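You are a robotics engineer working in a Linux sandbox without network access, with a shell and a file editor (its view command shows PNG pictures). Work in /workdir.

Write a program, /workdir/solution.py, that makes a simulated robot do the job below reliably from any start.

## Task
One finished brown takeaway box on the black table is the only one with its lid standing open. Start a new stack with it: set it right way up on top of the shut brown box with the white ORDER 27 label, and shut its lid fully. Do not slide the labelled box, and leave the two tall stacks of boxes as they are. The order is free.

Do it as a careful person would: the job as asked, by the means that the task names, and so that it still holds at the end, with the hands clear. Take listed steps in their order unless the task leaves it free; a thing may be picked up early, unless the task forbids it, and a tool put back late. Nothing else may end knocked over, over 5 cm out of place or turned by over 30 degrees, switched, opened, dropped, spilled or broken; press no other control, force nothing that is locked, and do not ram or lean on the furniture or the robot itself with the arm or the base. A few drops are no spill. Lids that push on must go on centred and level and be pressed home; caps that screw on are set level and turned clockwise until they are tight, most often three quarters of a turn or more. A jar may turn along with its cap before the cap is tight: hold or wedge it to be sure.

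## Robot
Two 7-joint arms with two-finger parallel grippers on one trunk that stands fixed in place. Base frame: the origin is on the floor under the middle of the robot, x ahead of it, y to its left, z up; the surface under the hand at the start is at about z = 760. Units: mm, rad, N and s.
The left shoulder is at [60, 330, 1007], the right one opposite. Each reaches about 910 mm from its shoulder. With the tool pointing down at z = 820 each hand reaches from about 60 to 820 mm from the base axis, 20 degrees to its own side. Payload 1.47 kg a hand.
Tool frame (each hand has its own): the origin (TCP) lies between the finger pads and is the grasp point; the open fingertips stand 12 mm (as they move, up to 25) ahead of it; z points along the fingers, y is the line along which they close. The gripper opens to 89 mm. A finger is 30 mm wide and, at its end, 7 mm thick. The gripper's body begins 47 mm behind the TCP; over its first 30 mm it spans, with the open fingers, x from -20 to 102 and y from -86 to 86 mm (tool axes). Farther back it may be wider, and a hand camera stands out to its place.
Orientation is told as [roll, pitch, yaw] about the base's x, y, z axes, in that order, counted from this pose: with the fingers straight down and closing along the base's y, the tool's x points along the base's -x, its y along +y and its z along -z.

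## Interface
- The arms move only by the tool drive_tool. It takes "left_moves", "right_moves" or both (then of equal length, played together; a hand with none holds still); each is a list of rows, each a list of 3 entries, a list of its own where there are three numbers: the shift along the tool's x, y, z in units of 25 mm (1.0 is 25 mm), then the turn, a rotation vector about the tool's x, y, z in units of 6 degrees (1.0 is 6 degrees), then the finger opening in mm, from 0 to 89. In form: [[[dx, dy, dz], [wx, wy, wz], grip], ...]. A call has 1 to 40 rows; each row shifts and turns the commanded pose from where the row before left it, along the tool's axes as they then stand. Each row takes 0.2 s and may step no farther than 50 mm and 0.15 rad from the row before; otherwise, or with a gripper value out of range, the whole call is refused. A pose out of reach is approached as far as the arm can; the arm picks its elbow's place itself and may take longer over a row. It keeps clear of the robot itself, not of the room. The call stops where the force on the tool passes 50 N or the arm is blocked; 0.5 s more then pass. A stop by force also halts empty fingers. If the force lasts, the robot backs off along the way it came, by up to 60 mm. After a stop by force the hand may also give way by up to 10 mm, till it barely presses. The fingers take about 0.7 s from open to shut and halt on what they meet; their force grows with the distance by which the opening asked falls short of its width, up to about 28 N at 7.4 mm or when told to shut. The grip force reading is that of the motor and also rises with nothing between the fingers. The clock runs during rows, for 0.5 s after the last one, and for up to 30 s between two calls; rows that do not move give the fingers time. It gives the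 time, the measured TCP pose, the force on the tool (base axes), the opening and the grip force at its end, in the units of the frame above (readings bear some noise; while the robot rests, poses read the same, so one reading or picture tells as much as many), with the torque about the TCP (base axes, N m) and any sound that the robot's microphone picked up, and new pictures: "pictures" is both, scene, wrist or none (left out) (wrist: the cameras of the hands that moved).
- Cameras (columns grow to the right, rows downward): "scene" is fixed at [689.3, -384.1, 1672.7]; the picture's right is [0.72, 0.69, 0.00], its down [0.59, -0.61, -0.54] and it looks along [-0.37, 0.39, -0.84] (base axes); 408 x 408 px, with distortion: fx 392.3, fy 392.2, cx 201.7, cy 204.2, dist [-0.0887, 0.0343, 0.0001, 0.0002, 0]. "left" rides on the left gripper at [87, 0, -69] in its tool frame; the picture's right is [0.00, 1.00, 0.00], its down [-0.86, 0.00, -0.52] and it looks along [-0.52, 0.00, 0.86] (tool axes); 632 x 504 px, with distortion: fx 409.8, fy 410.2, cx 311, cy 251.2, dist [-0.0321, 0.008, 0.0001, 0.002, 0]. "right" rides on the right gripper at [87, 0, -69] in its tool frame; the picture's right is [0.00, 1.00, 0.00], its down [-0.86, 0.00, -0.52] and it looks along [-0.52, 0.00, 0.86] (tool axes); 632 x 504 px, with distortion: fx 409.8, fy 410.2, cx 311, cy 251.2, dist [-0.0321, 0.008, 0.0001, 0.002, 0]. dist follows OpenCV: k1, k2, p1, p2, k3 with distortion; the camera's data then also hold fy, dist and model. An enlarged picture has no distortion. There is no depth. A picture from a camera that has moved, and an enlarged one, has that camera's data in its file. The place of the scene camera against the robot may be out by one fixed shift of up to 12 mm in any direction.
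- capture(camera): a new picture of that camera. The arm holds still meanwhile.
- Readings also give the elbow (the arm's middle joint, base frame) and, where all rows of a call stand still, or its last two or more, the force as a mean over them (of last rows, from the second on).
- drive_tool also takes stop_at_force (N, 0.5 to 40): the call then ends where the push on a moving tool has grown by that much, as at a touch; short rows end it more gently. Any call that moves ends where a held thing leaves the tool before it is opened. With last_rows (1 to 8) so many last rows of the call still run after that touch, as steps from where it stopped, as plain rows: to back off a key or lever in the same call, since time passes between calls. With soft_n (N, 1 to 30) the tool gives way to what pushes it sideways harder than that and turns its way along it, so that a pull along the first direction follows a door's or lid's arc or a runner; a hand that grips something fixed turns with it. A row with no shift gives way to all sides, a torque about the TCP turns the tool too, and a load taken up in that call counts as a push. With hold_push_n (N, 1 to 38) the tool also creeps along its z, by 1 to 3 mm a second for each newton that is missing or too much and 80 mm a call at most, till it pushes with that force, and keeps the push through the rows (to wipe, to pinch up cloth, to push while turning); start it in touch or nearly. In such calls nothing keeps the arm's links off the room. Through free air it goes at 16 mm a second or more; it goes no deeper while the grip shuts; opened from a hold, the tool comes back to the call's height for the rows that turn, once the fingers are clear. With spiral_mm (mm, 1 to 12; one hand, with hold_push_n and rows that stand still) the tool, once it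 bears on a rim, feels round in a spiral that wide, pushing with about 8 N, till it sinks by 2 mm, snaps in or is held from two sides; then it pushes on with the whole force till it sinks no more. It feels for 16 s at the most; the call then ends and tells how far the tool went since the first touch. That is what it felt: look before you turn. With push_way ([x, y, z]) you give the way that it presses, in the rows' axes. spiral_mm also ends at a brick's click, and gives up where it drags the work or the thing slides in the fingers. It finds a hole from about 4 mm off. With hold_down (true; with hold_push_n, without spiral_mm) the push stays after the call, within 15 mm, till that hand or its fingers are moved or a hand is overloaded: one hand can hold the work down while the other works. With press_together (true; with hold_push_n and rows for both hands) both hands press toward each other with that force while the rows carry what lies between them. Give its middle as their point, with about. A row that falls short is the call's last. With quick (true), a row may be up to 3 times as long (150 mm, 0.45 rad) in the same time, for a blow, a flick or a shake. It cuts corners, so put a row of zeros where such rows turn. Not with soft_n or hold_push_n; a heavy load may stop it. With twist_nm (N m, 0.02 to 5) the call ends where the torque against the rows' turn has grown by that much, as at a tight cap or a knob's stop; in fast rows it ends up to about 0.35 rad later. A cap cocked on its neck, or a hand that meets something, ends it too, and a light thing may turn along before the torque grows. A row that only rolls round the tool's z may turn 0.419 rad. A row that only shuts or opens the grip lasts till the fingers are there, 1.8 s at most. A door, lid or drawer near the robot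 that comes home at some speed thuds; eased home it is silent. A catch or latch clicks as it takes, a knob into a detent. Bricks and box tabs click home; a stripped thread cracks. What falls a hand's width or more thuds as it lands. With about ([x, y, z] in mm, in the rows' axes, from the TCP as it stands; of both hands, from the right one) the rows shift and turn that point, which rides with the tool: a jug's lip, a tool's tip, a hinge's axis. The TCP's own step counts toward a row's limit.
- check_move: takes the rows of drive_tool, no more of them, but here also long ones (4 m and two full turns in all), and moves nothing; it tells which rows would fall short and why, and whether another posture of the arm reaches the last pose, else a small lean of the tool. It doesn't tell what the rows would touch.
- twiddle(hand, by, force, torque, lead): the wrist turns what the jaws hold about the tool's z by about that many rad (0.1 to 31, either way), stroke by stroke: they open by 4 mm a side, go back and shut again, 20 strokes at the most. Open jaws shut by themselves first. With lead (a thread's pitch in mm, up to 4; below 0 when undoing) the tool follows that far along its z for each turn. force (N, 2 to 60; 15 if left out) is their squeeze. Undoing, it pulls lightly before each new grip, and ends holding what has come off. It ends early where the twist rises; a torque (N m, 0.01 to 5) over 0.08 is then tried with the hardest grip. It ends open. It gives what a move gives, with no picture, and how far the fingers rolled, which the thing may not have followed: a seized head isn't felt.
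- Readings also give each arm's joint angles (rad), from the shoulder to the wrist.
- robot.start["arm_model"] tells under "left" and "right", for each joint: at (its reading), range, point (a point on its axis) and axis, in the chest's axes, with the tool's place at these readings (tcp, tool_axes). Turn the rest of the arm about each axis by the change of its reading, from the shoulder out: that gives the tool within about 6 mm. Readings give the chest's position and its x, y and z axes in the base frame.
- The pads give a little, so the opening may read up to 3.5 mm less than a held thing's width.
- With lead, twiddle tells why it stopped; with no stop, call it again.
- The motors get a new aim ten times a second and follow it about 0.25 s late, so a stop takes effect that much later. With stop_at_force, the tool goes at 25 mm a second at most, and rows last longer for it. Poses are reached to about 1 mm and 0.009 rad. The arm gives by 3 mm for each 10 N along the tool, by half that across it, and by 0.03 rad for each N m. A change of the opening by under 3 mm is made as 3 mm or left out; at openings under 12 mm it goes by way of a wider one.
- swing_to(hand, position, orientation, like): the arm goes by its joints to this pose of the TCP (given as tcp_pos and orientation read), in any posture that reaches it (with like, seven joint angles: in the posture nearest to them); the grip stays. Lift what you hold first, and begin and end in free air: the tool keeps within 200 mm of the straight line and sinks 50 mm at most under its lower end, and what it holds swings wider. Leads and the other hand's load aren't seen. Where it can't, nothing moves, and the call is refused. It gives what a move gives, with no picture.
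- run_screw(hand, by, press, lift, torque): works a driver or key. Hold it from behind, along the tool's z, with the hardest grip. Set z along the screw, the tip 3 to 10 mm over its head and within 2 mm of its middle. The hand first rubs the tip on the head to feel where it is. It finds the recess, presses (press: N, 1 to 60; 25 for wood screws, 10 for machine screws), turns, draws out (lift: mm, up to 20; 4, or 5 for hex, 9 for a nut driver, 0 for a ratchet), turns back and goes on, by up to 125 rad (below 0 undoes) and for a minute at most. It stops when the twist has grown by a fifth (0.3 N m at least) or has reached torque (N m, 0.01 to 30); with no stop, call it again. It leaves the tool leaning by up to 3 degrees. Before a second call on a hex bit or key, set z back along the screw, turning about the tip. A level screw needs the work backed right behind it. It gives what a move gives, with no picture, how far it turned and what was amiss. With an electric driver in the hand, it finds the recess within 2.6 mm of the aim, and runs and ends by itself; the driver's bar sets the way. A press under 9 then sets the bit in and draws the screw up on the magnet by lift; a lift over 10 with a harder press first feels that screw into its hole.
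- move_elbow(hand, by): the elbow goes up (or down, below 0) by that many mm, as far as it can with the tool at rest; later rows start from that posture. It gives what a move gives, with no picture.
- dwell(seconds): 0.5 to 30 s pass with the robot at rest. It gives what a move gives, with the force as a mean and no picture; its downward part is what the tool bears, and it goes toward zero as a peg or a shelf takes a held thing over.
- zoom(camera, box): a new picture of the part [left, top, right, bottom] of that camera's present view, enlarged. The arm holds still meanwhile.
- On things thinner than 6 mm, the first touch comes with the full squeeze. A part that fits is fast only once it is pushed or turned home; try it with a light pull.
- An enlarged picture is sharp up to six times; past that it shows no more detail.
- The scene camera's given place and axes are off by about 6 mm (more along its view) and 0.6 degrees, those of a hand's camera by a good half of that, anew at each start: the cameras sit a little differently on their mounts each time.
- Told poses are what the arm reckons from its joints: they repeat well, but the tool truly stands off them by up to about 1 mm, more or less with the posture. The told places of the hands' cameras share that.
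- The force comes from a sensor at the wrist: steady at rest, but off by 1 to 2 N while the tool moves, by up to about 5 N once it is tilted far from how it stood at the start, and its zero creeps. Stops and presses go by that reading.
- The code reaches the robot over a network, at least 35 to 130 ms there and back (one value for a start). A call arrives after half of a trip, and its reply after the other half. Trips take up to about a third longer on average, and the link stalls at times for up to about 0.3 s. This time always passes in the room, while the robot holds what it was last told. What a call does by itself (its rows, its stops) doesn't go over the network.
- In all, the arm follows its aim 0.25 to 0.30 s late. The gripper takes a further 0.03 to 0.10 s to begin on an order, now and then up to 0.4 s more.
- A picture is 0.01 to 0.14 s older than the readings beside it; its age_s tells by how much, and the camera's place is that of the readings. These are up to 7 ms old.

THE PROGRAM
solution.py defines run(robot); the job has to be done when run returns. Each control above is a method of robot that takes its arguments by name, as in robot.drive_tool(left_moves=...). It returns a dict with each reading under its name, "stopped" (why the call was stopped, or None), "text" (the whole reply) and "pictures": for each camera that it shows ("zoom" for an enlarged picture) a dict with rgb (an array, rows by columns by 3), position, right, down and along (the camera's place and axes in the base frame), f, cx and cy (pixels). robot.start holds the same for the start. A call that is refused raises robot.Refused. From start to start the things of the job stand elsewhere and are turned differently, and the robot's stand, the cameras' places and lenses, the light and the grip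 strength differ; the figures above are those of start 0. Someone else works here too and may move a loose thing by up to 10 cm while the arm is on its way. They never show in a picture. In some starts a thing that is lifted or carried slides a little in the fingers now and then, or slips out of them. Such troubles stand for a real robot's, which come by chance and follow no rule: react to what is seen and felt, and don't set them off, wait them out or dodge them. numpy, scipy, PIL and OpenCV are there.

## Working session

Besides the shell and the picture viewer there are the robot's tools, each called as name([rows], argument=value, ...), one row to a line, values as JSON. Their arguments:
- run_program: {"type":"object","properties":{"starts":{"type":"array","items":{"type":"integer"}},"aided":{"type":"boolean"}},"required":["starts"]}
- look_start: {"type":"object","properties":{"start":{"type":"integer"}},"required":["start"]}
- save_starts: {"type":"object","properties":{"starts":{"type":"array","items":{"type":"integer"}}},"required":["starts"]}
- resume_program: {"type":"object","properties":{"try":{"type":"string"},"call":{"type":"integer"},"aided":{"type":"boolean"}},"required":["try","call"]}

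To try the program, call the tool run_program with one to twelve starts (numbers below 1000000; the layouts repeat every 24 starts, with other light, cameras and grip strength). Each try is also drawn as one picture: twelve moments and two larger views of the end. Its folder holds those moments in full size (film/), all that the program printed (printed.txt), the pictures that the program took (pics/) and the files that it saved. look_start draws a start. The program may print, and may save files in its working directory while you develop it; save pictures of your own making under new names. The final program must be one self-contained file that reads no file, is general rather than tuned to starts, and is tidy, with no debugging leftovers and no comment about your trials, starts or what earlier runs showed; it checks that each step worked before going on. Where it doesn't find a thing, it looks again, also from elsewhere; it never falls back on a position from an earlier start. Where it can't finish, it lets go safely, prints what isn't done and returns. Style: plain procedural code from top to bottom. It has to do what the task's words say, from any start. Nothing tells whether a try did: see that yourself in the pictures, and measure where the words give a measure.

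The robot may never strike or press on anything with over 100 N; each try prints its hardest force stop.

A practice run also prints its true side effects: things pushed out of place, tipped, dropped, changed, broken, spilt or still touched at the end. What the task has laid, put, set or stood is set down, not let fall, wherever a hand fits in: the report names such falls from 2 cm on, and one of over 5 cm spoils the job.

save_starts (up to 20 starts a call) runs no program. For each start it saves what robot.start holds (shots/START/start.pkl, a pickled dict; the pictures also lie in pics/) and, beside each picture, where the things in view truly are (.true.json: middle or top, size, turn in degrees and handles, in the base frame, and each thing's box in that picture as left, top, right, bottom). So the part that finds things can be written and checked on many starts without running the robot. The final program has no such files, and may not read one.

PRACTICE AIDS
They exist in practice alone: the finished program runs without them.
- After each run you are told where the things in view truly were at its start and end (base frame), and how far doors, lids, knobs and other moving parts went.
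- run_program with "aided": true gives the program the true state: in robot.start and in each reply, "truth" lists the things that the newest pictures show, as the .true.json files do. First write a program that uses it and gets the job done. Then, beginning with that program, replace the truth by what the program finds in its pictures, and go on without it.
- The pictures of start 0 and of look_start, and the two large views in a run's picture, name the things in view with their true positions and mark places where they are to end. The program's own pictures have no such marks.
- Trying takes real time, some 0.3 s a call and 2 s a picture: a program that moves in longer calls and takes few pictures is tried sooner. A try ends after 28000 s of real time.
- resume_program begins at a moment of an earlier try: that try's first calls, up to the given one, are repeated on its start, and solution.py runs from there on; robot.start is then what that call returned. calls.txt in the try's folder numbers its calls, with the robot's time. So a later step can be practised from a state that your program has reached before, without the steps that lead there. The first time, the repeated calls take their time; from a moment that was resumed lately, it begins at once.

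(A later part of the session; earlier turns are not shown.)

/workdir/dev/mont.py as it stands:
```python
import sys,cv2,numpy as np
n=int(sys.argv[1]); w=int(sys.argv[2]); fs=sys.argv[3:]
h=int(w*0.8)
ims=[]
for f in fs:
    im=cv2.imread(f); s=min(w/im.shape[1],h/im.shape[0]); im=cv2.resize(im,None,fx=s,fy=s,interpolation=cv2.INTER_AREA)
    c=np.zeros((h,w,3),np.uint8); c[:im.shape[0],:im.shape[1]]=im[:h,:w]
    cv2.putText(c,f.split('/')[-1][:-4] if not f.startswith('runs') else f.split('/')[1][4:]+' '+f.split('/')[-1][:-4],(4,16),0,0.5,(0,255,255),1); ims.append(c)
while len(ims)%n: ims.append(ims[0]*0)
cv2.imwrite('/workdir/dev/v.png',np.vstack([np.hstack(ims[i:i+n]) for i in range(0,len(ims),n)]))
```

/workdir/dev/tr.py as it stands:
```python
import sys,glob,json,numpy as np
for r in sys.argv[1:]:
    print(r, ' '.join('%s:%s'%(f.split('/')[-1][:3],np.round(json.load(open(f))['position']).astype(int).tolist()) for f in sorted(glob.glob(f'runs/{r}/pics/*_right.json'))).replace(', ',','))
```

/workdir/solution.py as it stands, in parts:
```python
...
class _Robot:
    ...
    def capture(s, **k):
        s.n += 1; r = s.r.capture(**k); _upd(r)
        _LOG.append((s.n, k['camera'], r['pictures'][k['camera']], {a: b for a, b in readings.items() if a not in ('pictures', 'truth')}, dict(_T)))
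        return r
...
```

run_program(starts=[248,250,252,253,255], aided=true)

```text
start 248: the program ran to its end; ended at 82 s after 57 calls; force stops 0; side effects: none; picture: runs/037_start248/film.png
truly, at the start (base frame, mm): takeaway box middle [570.0, -131.0, 789.0], turned 90.0 degrees; order box middle [550.0, 230.0, 789.0], turned -90.0 degrees; box lid middle [570.0, 50.0, 874.0], turned to 98.0 degrees (shut 0.0, open 98.0); box lid middle [550.0, 234.0, 808.0], turned to -0.0 degrees (shut 0.0, open 98.0)
truly, at the end (base frame, mm): takeaway box middle [550.0, 235.0, 853.0], turned 90.0 degrees; box lid middle [550.0, 231.0, 872.0], turned to -0.0 degrees (shut 0.0, open 98.0); box lid middle [550.0, 234.0, 808.0], turned to -0.0 degrees (shut 0.0, open 98.0); box lid middle [505.0, 800.0, 1065.0], turned to -0.0 degrees (shut 0.0, open 98.0)
truly, parts that move: box lid turns from 0 (shut) to 98 (open) degrees: 98 at the start, 98 to 98 on the way, 98 at the end; box lid turns from 0 (shut) to 98 (open) degrees: -0 at the start, -0 to -0 on the way, -0 at the end; box lid turns from 0 (shut) to 98 (open) degrees: 98 at the start, 98 to 98 on the way, 98 at the end; tray right corner tab turns from 90 (shut) to 0 (open) degrees: -0.1 at the start, -0.1 to -0.1 on the way, -0.1 at the end; tray right corner tab turns from 90 (shut) to 0 (open) degrees: -0 at the start, -0 to -0 on the way, -0 at the end; tray right corner tab turns from 90 (shut) to 0 (open) degrees: -0 at the start, -0 to -0 on the way, -0 at the end; tray right corner tab turns from 90 (shut) to 0 (open) degrees: 0.3 at the start, 0.3 to 0.3 on the way, 0.3 at the end; tray right corner tab turns from 90 (shut) to 0 (open) degrees: -0 at the start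, -0 to -0 on the way, -0 at the end
Done: the box stands on the labelled box with its lid shut.

start 250: the program ran to its end; ended at 85 s after 57 calls; force stops 0; side effects: none; picture: runs/037_start250/film.png
truly, at the start (base frame, mm): takeaway box middle [570.0, -81.0, 789.0], turned 90.0 degrees; order box middle [550.0, 280.0, 789.0], turned -90.0 degrees; box lid middle [570.0, 100.0, 874.0], turned to 98.0 degrees (shut 0.0, open 98.0)
truly, at the end (base frame, mm): takeaway box middle [550.0, 286.0, 853.0], turned 90.0 degrees; box lid middle [550.0, 282.0, 872.0], turned to -0.0 degrees (shut 0.0, open 98.0); box lid middle [550.0, 284.0, 808.0], turned to -0.0 degrees (shut 0.0, open 98.0)
truly, parts that move: box lid turns from 0 (shut) to 98 (open) degrees: 98 at the start, 98 to 98 on the way, 98 at the end; tray right corner tab turns from 90 (shut) to 0 (open) degrees: -0.1 at the start, -0.1 to -0.1 on the way, -0.1 at the end; tray right corner tab turns from 90 (shut) to 0 (open) degrees: -0 at the start, -0 to -0 on the way, -0 at the end; tray right corner tab turns from 90 (shut) to 0 (open) degrees: -0 at the start, -0 to -0 on the way, -0 at the end; tray right corner tab turns from 90 (shut) to 0 (open) degrees: -0 at the start, -0 to -0 on the way, -0 at the end; tray right corner tab turns from 90 (shut) to 0 (open) degrees: 0.3 at the start, 0.3 to 0.3 on the way, 0.3 at the end; tray right corner tab turns from 90 (shut) to 0 (open) degrees: 0.3 at the start, 0.3 to 0.3 on the way, 0.3 at the end; tray right corner tab turns from 90 (shut) to 0 (open) degrees: -0 at the start, -0 to -0 on the way, -0 at the end
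Done: the box stands on the labelled box with its lid shut.

start 252: the program ran to its end; ended at 89 s after 61 calls; force stops 0; side effects: none; picture: runs/037_start252/film.png
truly, at the start (base frame, mm): takeaway box middle [620.0, -231.0, 789.0], turned 90.0 degrees; order box middle [610.0, 209.0, 789.0], turned -75.0 degrees; box lid middle [620.0, -50.0, 874.0], turned to 98.0 degrees (shut 0.0, open 98.0)
truly, at the end (base frame, mm): takeaway box middle [609.0, 218.0, 853.0], turned 106.0 degrees; order box middle [610.0, 209.0, 789.0], turned -75.0 degrees; box lid middle [610.0, 214.0, 872.0], turned to -0.0 degrees (shut 0.0, open 98.0); box lid middle [554.0, 700.0, 1065.0], turned to -0.0 degrees (shut 0.0, open 98.0); box lid middle [561.0, 715.0, 1130.0], turned to -0.0 degrees (shut 0.0, open 98.0); takeaway box middle [557.0, 715.0, 1111.0], turned 180.0 degrees; takeaway box middle [551.0, 700.0, 1046.0], turned 180.0 degrees; box lid middle [571.0, 697.0, 1001.0], turned to -0.0 degrees (shut 0.0, open 98.0); takeaway box middle [567.0, 697.0, 982.0], turned 176.0 degrees; box lid middle [609.0, 213.0, 808.0], turned to -0.0 degrees (shut 0.0, open 98.0); box lid middle [570.0, 706.0, 936.0], turned to -0.0 degrees (shut 0.0, open 98.0)
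truly, parts that move: box lid turns from 0 (shut) to 98 (open) degrees: 98 at the start, 98 to 98 on the way, 98 at the end; tray right corner tab turns from 90 (shut) to 0 (open) degrees: -0.1 at the start, -0.1 to -0.1 on the way, -0.1 at the end; tray right corner tab turns from 90 (shut) to 0 (open) degrees: -0 at the start, -0 to -0 on the way, -0 at the end; tray right corner tab turns from 90 (shut) to 0 (open) degrees: -0 at the start, -0 to -0 on the way, -0 at the end; tray right corner tab turns from 90 (shut) to 0 (open) degrees: 0.3 at the start, 0.3 to 0.3 on the way, 0.3 at the end; tray right corner tab turns from 90 (shut) to 0 (open) degrees: -0 at the start, -0 to -0 on the way, -0 at the end; tray right corner tab turns from 90 (shut) to 0 (open) degrees: 0.3 at the start, 0.3 to 0.3 on the way, 0.3 at the end; tray right corner tab turns from 90 (shut) to 0 (open) degrees: 0.3 at the start, 0.3 to 0.3 on the way, 0.3 at the end
Done: the box stands on the labelled box with its lid shut.

start 253: the program ran to its end; ended at 93 s after 71 calls; force stops 0; side effects: none; picture: runs/037_start253/film.png
truly, at the start (base frame, mm): takeaway box middle [520.0, -81.0, 789.0], turned 90.0 degrees; order box middle [500.0, 280.0, 789.0], turned -90.0 degrees; box lid middle [520.0, 100.0, 874.0], turned to 98.0 degrees (shut 0.0, open 98.0); box lid middle [500.0, 284.0, 808.0], turned to -0.0 degrees (shut 0.0, open 98.0)
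truly, at the end (base frame, mm): takeaway box middle [500.0, 285.0, 853.0], turned 90.0 degrees; box lid middle [500.0, 281.0, 872.0], turned to -0.0 degrees (shut 0.0, open 98.0); box lid middle [500.0, 284.0, 808.0], turned to -0.0 degrees (shut 0.0, open 98.0)
truly, parts that move: box lid turns from 0 (shut) to 98 (open) degrees: 98 at the start, 98 to 98 on the way, 98 at the end; box lid turns from 0 (shut) to 98 (open) degrees: -0 at the start, -0 to -0 on the way, -0 at the end; box lid turns from 0 (shut) to 98 (open) degrees: 98 at the start, 98 to 98 on the way, 98 at the end; tray right corner tab turns from 90 (shut) to 0 (open) degrees: -0.1 at the start, -0.1 to -0.1 on the way, -0.1 at the end; tray right corner tab turns from 90 (shut) to 0 (open) degrees: -0 at the start, -0 to -0 on the way, -0 at the end; tray right corner tab turns from 90 (shut) to 0 (open) degrees: -0 at the start, -0 to -0 on the way, -0 at the end; tray right corner tab turns from 90 (shut) to 0 (open) degrees: -0 at the start, -0 to -0 on the way, -0 at the end; tray right corner tab turns from 90 (shut) to 0 (open) degrees: 0.3 at the start, 0.3 to 0.3 on the way, 0.3 at the end
Done: the box stands on the labelled box with its lid shut.

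start 255: the program ran to its end; ended at 83 s after 57 calls; force stops 0; side effects: none; picture: runs/037_start255/film.png
truly, at the start (base frame, mm): takeaway box middle [470.0, -181.0, 789.0], turned 90.0 degrees; box lid middle [470.0, 0.0, 874.0], turned to 98.0 degrees (shut 0.0, open 98.0); box lid middle [450.0, 184.0, 808.0], turned to -0.0 degrees (shut 0.0, open 98.0)
truly, at the end (base frame, mm): takeaway box middle [451.0, 186.0, 853.0], turned 90.0 degrees; box lid middle [451.0, 182.0, 872.0], turned to -0.0 degrees (shut 0.0, open 98.0); box lid middle [450.0, 184.0, 808.0], turned to -0.0 degrees (shut 0.0, open 98.0); box lid middle [404.0, 750.0, 1065.0], turned to -0.0 degrees (shut 0.0, open 98.0)
truly, parts that move: box lid turns from 0 (shut) to 98 (open) degrees: 98 at the start, 98 to 98 on the way, 98 at the end; box lid turns from 0 (shut) to 98 (open) degrees: -0 at the start, -0 to -0 on the way, -0 at the end; box lid turns from 0 (shut) to 98 (open) degrees: 98 at the start, 98 to 98 on the way, 98 at the end; tray right corner tab turns from 90 (shut) to 0 (open) degrees: -0.1 at the start, -0.1 to -0.1 on the way, -0.1 at the end; tray right corner tab turns from 90 (shut) to 0 (open) degrees: -0 at the start, -0 to -0 on the way, -0 at the end; tray right corner tab turns from 90 (shut) to 0 (open) degrees: -0 at the start, -0 to -0 on the way, -0 at the end; tray right corner tab turns from 90 (shut) to 0 (open) degrees: -0 at the start, -0 to -0 on the way, -0 at the end; tray right corner tab turns from 90 (shut) to 0 (open) degrees: 0.3 at the start, 0.3 to 0.3 on the way, 0.3 at the end
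Done: the box stands on the labelled box with its lid shut.
```

```bash
cd /workdir && cat > dev/probe.py <<'EOF'
def run(robot):
    s = robot.start
    print("R", s["t"], s["right_tcp_pos"], s["right_width"], s["right_ft_force"], s.get("stopped"))
    seen = set()
    for cam in ("left", "scene"):
        for t in robot.capture(camera=cam).get("truth") or []:
            if t["centre"][1] < 560 and t["name"] in ("takeaway box", "order box", "box lid"):
                line = "%s %s yaw %s tilt %s now %s" % (t["name"], t["centre"], t.get("yaw"), t.get("tilt"), t.get("now"))
                if line not in seen:
                    seen.add(line); print(line)
EOF
cp dev/probe.py solution.py; sed -n 14,40p runs/036_start255/calls.txt | tr '\n' ';'
```

```text
14 15.2 s drive_tool;15 15.2 s capture;16 15.3 s capture;17 17.1 s drive_tool;18 17.1 s capture;19 17.2 s capture;20 18.5 s drive_tool;21 20.8 s drive_tool;22 20.8 s capture;23 20.9 s capture;24 27.6 s drive_tool;25 28.6 s drive_tool;26 30.0 s drive_tool;27 30.8 s drive_tool;28 34.2 s drive_tool;29 36.4 s drive_tool;30 38.0 s drive_tool;31 38.0 s capture;32 38.1 s capture;33 39.9 s drive_tool;34 41.5 s drive_tool;35 42.4 s move_elbow;36 42.5 s capture;37 42.6 s capture;38 44.5 s drive_tool;39 44.5 s capture;40 44.6 s capture;
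```

resume_program(try="036_start248", call=41, aided=true)

```text
start 248: the program ran to its end; ended at 42 s after 2 calls; force stops 0; side effects: near box is still touched; picture: runs/038_start248/film.png
truly, at the start (base frame, mm): takeaway box middle [570.0, -131.0, 789.0], turned 90.0 degrees; order box middle [550.0, 230.0, 789.0], turned -90.0 degrees; box lid middle [570.0, 50.0, 874.0], turned to 98.0 degrees (shut 0.0, open 98.0); box lid middle [550.0, 234.0, 808.0], turned to -0.0 degrees (shut 0.0, open 98.0)
truly, at the end (base frame, mm): takeaway box middle [605.0, -91.0, 865.0], turned 100.0 degrees; box lid middle [573.0, 86.0, 950.0], turned to 98.0 degrees (shut 0.0, open 98.0); box lid middle [550.0, 234.0, 808.0], turned to -0.0 degrees (shut 0.0, open 98.0); cardboard disc middle [556.0, -386.0, 761.0], turned -90.0 degrees; cardboard scrap middle [572.0, -382.0, 761.0], turned -90.0 degrees; cardboard disc middle [540.0, -396.0, 761.0], turned -90.0 degrees; phone middle [662.0, -362.0, 765.0], turned -83.0 degrees; cardboard scrap middle [481.0, -410.0, 761.0], turned -90.0 degrees; cardboard disc middle [568.0, -400.0, 761.0], turned -90.0 degrees; rubber ball middle [625.0, -425.0, 782.0], turned -138.0 degrees; clear plastic wrapper middle [780.0, -323.0, 764.0], its own corners [[727.0, -295.0, 761.0], [752.0, -375.0, 766.0], [832.0, -349.0, 767.0], [807.0, -268.0, 761.0]], 87% lying open; cardboard disc middle [572.0, -451.0, 761.0], turned -90.0 degrees; cardboard scrap middle [594.0, -449.0, 761.0], turned -90.0 degrees; purple toilet roll pack middle [929.0, 36.0, 855.0], turned -90.0 degrees
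truly, parts that move: box lid turns from 0 (shut) to 98 (open) degrees: 98 at the start, 98 to 98 on the way, 98 at the end; box lid turns from 0 (shut) to 98 (open) degrees: -0 at the start, -0 to -0 on the way, -0 at the end; box lid turns from 0 (shut) to 98 (open) degrees: 98 at the start, 98 to 98 on the way, 98 at the end; tray right corner tab turns from 90 (shut) to 0 (open) degrees: -0.1 at the start, -0.1 to -0.1 on the way, -0.1 at the end; tray right corner tab turns from 90 (shut) to 0 (open) degrees: -0 at the start, -0 to -0 on the way, -0 at the end; tray right corner tab turns from 90 (shut) to 0 (open) degrees: -0 at the start, -0 to -0 on the way, -0 at the end; tray right corner tab turns from 90 (shut) to 0 (open) degrees: 0.3 at the start, 0.3 to 0.3 on the way, 0.3 at the end; tray right corner tab turns from 90 (shut) to 0 (open) degrees: 0.3 at the start, 0.3 to 0.3 on the way, 0.3 at the end
R 41.5 [491.3, -59.2, 896.5] 2.0 [0.6, 0.5, -0.8] None
takeaway box [605.0, -91.0, 865.0] yaw 100.0 tilt 0 now None
box lid [573.0, 86.0, 950.0] yaw None tilt None now 98.0
box lid [550.0, 234.0, 808.0] yaw None tilt None now -0.0
```

resume_program(try="036_start248", call=107, aided=true)

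```text
start 248: the program ran to its end; ended at 127 s after 2 calls; force stops 0; side effects: near box is still touched; picture: runs/039_start248/film.png
truly, at the start (base frame, mm): takeaway box middle [570.0, -131.0, 789.0], turned 90.0 degrees; order box middle [550.0, 230.0, 789.0], turned -90.0 degrees; box lid middle [570.0, 50.0, 874.0], turned to 98.0 degrees (shut 0.0, open 98.0); box lid middle [550.0, 234.0, 808.0], turned to -0.0 degrees (shut 0.0, open 98.0)
truly, at the end (base frame, mm): takeaway box middle [592.0, 10.0, 866.0], turned 90.0 degrees; box lid middle [592.0, 190.0, 951.0], turned to 98.0 degrees (shut 0.0, open 98.0); box lid middle [550.0, 234.0, 808.0], turned to -0.0 degrees (shut 0.0, open 98.0); purple toilet roll pack middle [929.0, 36.0, 855.0], turned -90.0 degrees; kitchen roll pack middle [899.0, 242.0, 860.0], turned -91.0 degrees
truly, parts that move: box lid turns from 0 (shut) to 98 (open) degrees: 98 at the start, 98 to 98 on the way, 98 at the end; box lid turns from 0 (shut) to 98 (open) degrees: -0 at the start, -0 to -0 on the way, -0 at the end; box lid turns from 0 (shut) to 98 (open) degrees: 98 at the start, 98 to 98 on the way, 98 at the end; box lid turns from 0 (shut) to 98 (open) degrees: 98 at the start, 98 to 98 on the way, 98 at the end; box lid turns from 0 (shut) to 98 (open) degrees: 98 at the start, 98 to 98 on the way, 98 at the end; box lid turns from 0 (shut) to 98 (open) degrees: 98 at the start, 98 to 98 on the way, 98 at the end; tray right flap turns from 90 (shut) to 0 (open) degrees: 0.1 at the start, 0.1 to 0.1 on the way, 0.1 at the end; box lid turns from 0 (shut) to 98 (open) degrees: 98 at the start, 98 to 98 on the way, 98 at the end
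R 126.6 [485.9, 66.4, 891.6] 2.0 [0.1, 0.7, -1.1] None
takeaway box [592.0, 10.0, 866.0] yaw 90.0 tilt 0 now None
box lid [592.0, 190.0, 951.0] yaw None tilt None now 98.0
box lid [550.0, 234.0, 808.0] yaw None tilt None now -0.0
```

```bash
cd /workdir && cp dev/main.py solution.py && md5sum solution.py dev/final_3be7.py && ls runs/036_start248/film runs/036_start255/pics | tr '\n' ' ' | sed 's/[0-9a-z_]*\.json //g'; P=runs/036_start248/pics; Q=runs/036_start255/pics; python dev/mont.py 4 400 $P/133_left.png $P/134_right.png $P/139_left.png $P/140_right.png $Q/022_right.png $Q/027_right.png $Q/026_left.png $Q/037_left.png runs/036_start250/pics/002_right.png runs/036_start250/pics/024_right.png runs/036_start253/pics/008_right.png runs/036_start253/pics/015_right.png
```

```text
3be72d498de07b035f37f732a7d47b21  solution.py
3be72d498de07b035f37f732a7d47b21  dev/final_3be7.py
runs/036_start248/film: 00_0s.png 01_19s.png 02_31s.png 03_52s.png 04_64s.png 05_82s.png 06_97s.png 07_115s.png 08_131s.png 09_154s.png 10_179s.png 11_207s.png  runs/036_start255/pics: 000_left.png 000_right.png 000_scene.png 001_left.png 002_right.png 007_left.png 008_right.png 011_left.png 012_right.png 014_left.png 015_right.png 018_left.png 019_right.png 021_left.png 022_right.png 026_left.png 027_right.png 037_left.png 038_right.png 043_left.png 044_right.png 046_left.png 047_right.png 050_left.png 051_right.png 053_left.png 054_right.png 057_left.png 058_right.png 061_left.png 062_right.png 067_left.png 068_right.png 072_left.png 073_right.png 077_left.png 078_right.png 089_left.png 090_right.png 094_left.png 095_right.png 103_left.png 104_right.png 
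```

View /workdir/dev/v.png

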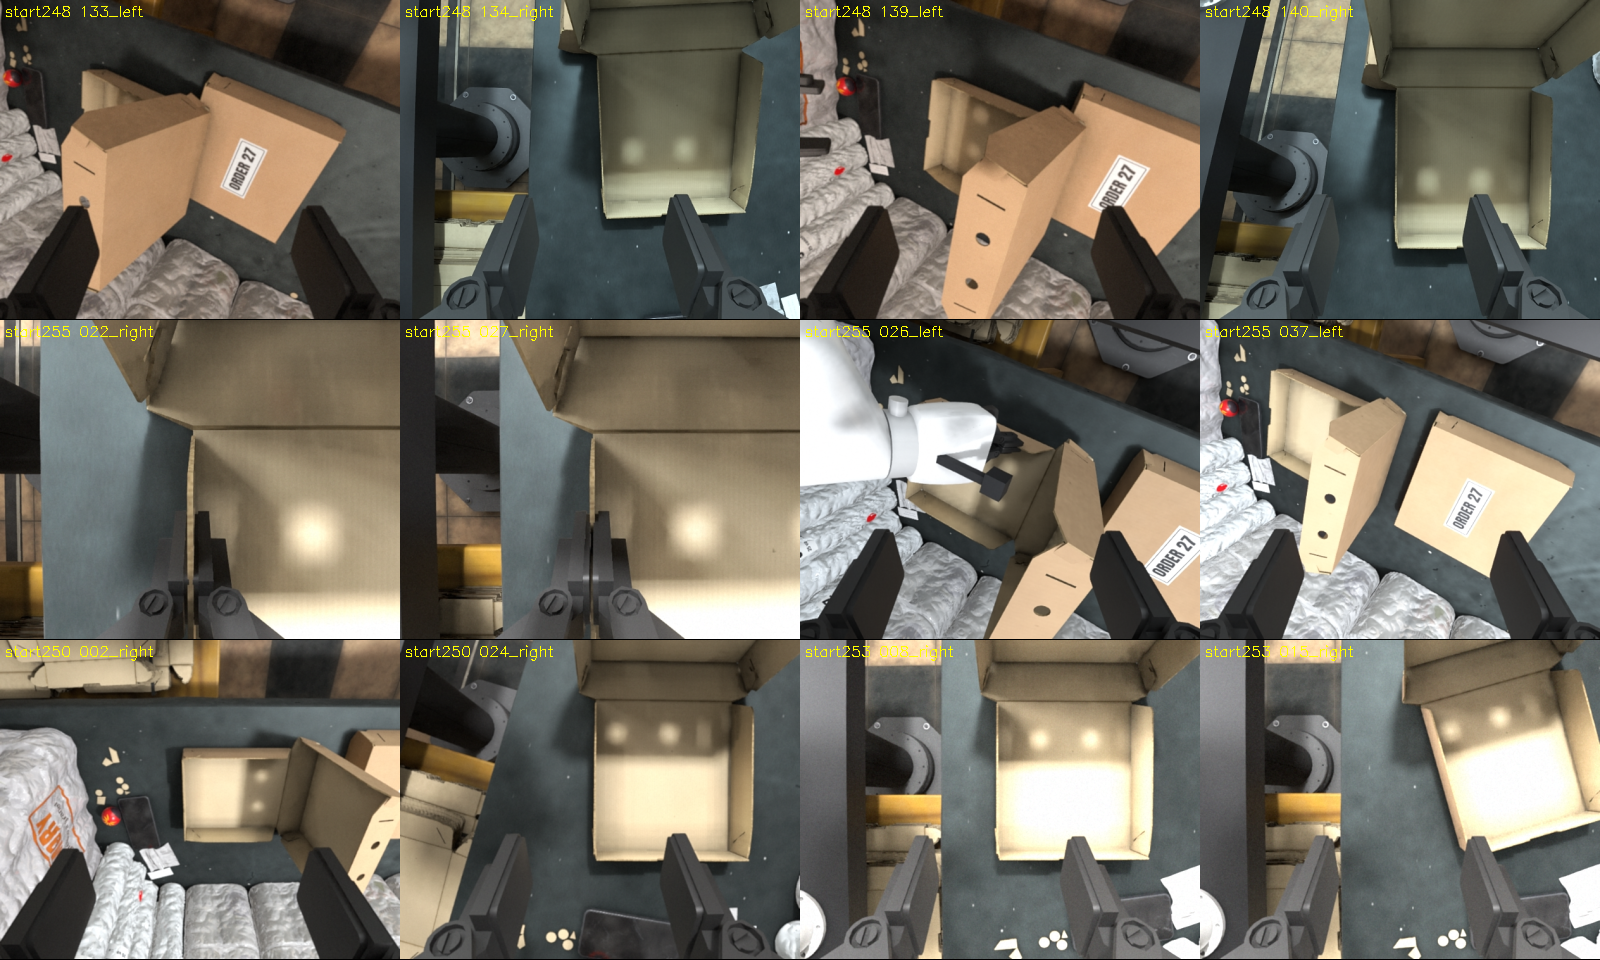

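run_program(starts=[260,261], aided=false)

```text
start 260: the program ran to its end; ended at 94 s after 71 calls; force stops 0; side effects: none; picture: runs/040_start260/film.png
truly, at the start (base frame, mm): takeaway box middle [470.0, -81.0, 789.0], turned 90.0 degrees; box lid middle [470.0, 100.0, 874.0], turned to 98.0 degrees (shut 0.0, open 98.0); box lid middle [450.0, 284.0, 808.0], turned to -0.0 degrees (shut 0.0, open 98.0); sleeve of 6 oz foam cups middle [659.0, -378.0, 975.0], turned -90.0 degrees
truly, at the end (base frame, mm): takeaway box middle [449.0, 285.0, 853.0], turned 90.0 degrees; box lid middle [449.0, 281.0, 872.0], turned to -0.0 degrees (shut 0.0, open 98.0); box lid middle [450.0, 284.0, 808.0], turned to -0.0 degrees (shut 0.0, open 98.0)
truly, parts that move: box lid turns from 0 (shut) to 98 (open) degrees: 98 at the start, 98 to 98 on the way, 98 at the end; box lid turns from 0 (shut) to 98 (open) degrees: -0 at the start, -0 to -0 on the way, -0 at the end; box lid turns from 0 (shut) to 98 (open) degrees: 98 at the start, 98 to 98 on the way, 98 at the end; tray right corner tab turns from 90 (shut) to 0 (open) degrees: -0.1 at the start, -0.1 to -0.1 on the way, -0.1 at the end; tray right corner tab turns from 90 (shut) to 0 (open) degrees: -0 at the start, -0 to -0 on the way, -0 at the end; tray right corner tab turns from 90 (shut) to 0 (open) degrees: -0 at the start, -0 to -0 on the way, -0 at the end; tray right corner tab turns from 90 (shut) to 0 (open) degrees: -0 at the start, -0 to -0 on the way, -0 at the end; tray right corner tab turns from 90 (shut) to 0 (open) degrees: 0.3 at the start, 0.3 to 0.3 on the way, 0.3 at the end
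Done: the box stands on the labelled box with its lid shut.

start 261: the program ran to its end; ended at 81 s after 57 calls; force stops 0; side effects: none; picture: runs/040_start261/film.png
truly, at the start (base frame, mm): takeaway box middle [570.0, -181.0, 789.0], turned 90.0 degrees; box lid middle [570.0, 0.0, 874.0], turned to 98.0 degrees (shut 0.0, open 98.0); box lid middle [550.0, 184.0, 808.0], turned to -0.0 degrees (shut 0.0, open 98.0)
truly, at the end (base frame, mm): takeaway box middle [551.0, 188.0, 853.0], turned 90.0 degrees; box lid middle [551.0, 184.0, 872.0], turned to -0.0 degrees (shut 0.0, open 98.0); box lid middle [550.0, 184.0, 808.0], turned to -0.0 degrees (shut 0.0, open 98.0); box lid middle [504.0, 750.0, 1065.0], turned to -0.0 degrees (shut 0.0, open 98.0)
truly, parts that move: box lid turns from 0 (shut) to 98 (open) degrees: 98 at the start, 98 to 98 on the way, 98 at the end; box lid turns from 0 (shut) to 98 (open) degrees: -0 at the start, -0 to -0 on the way, -0 at the end; box lid turns from 0 (shut) to 98 (open) degrees: 98 at the start, 98 to 98 on the way, 98 at the end; tray right corner tab turns from 90 (shut) to 0 (open) degrees: -0.1 at the start, -0.1 to -0.1 on the way, -0.1 at the end; tray right corner tab turns from 90 (shut) to 0 (open) degrees: -0 at the start, -0 to -0 on the way, -0 at the end; tray right corner tab turns from 90 (shut) to 0 (open) degrees: -0 at the start, -0 to -0 on the way, -0 at the end; tray right corner tab turns from 90 (shut) to 0 (open) degrees: -0 at the start, -0 to -0 on the way, -0 at the end; tray right corner tab turns from 90 (shut) to 0 (open) degrees: 0.3 at the start, 0.3 to 0.3 on the way, 0.3 at the end
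Done: the box stands on the labelled box with its lid shut.
```

```bash
cd /workdir && md5sum solution.py && python dev/tr.py 040_start260; P=runs/040_start260/pics; ls $P | grep right.png | tr '\n' ' '; python dev/mont.py 3 400 $(ls $P/*_right.png | sed -n 3,8p)
```

```text
3be72d498de07b035f37f732a7d47b21  solution.py
040_start260 000:[279,-140,1276] 002:[279,-140,1276] 008:[363,-110,1169] 011:[362,-67,992] 015:[363,-30,948] 018:[362,-112,1168] 024:[425,-115,1167] 027:[415,-76,993] 031:[408,-39,948] 034:[401,0,904] 038:[401,0,904] 042:[402,0,999] 048:[396,141,1000] 053:[373,257,1000] 058:[347,375,1000] 072:[201,20,1252] 077:[201,20,1253] 086:[201,20,1253]
000_right.png 002_right.png 008_right.png 011_right.png 015_right.png 018_right.png 024_right.png 027_right.png 031_right.png 034_right.png 038_right.png 042_right.png 048_right.png 053_right.png 058_right.png 072_right.png 077_right.png 086_right.png 
```

View /workdir/dev/v.png

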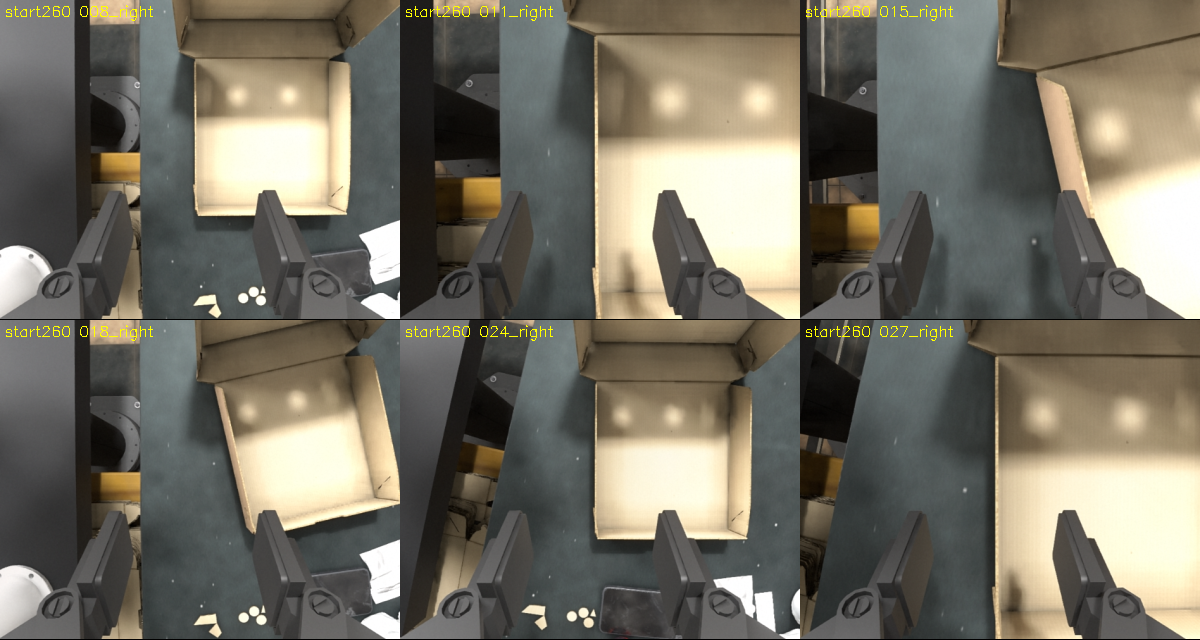

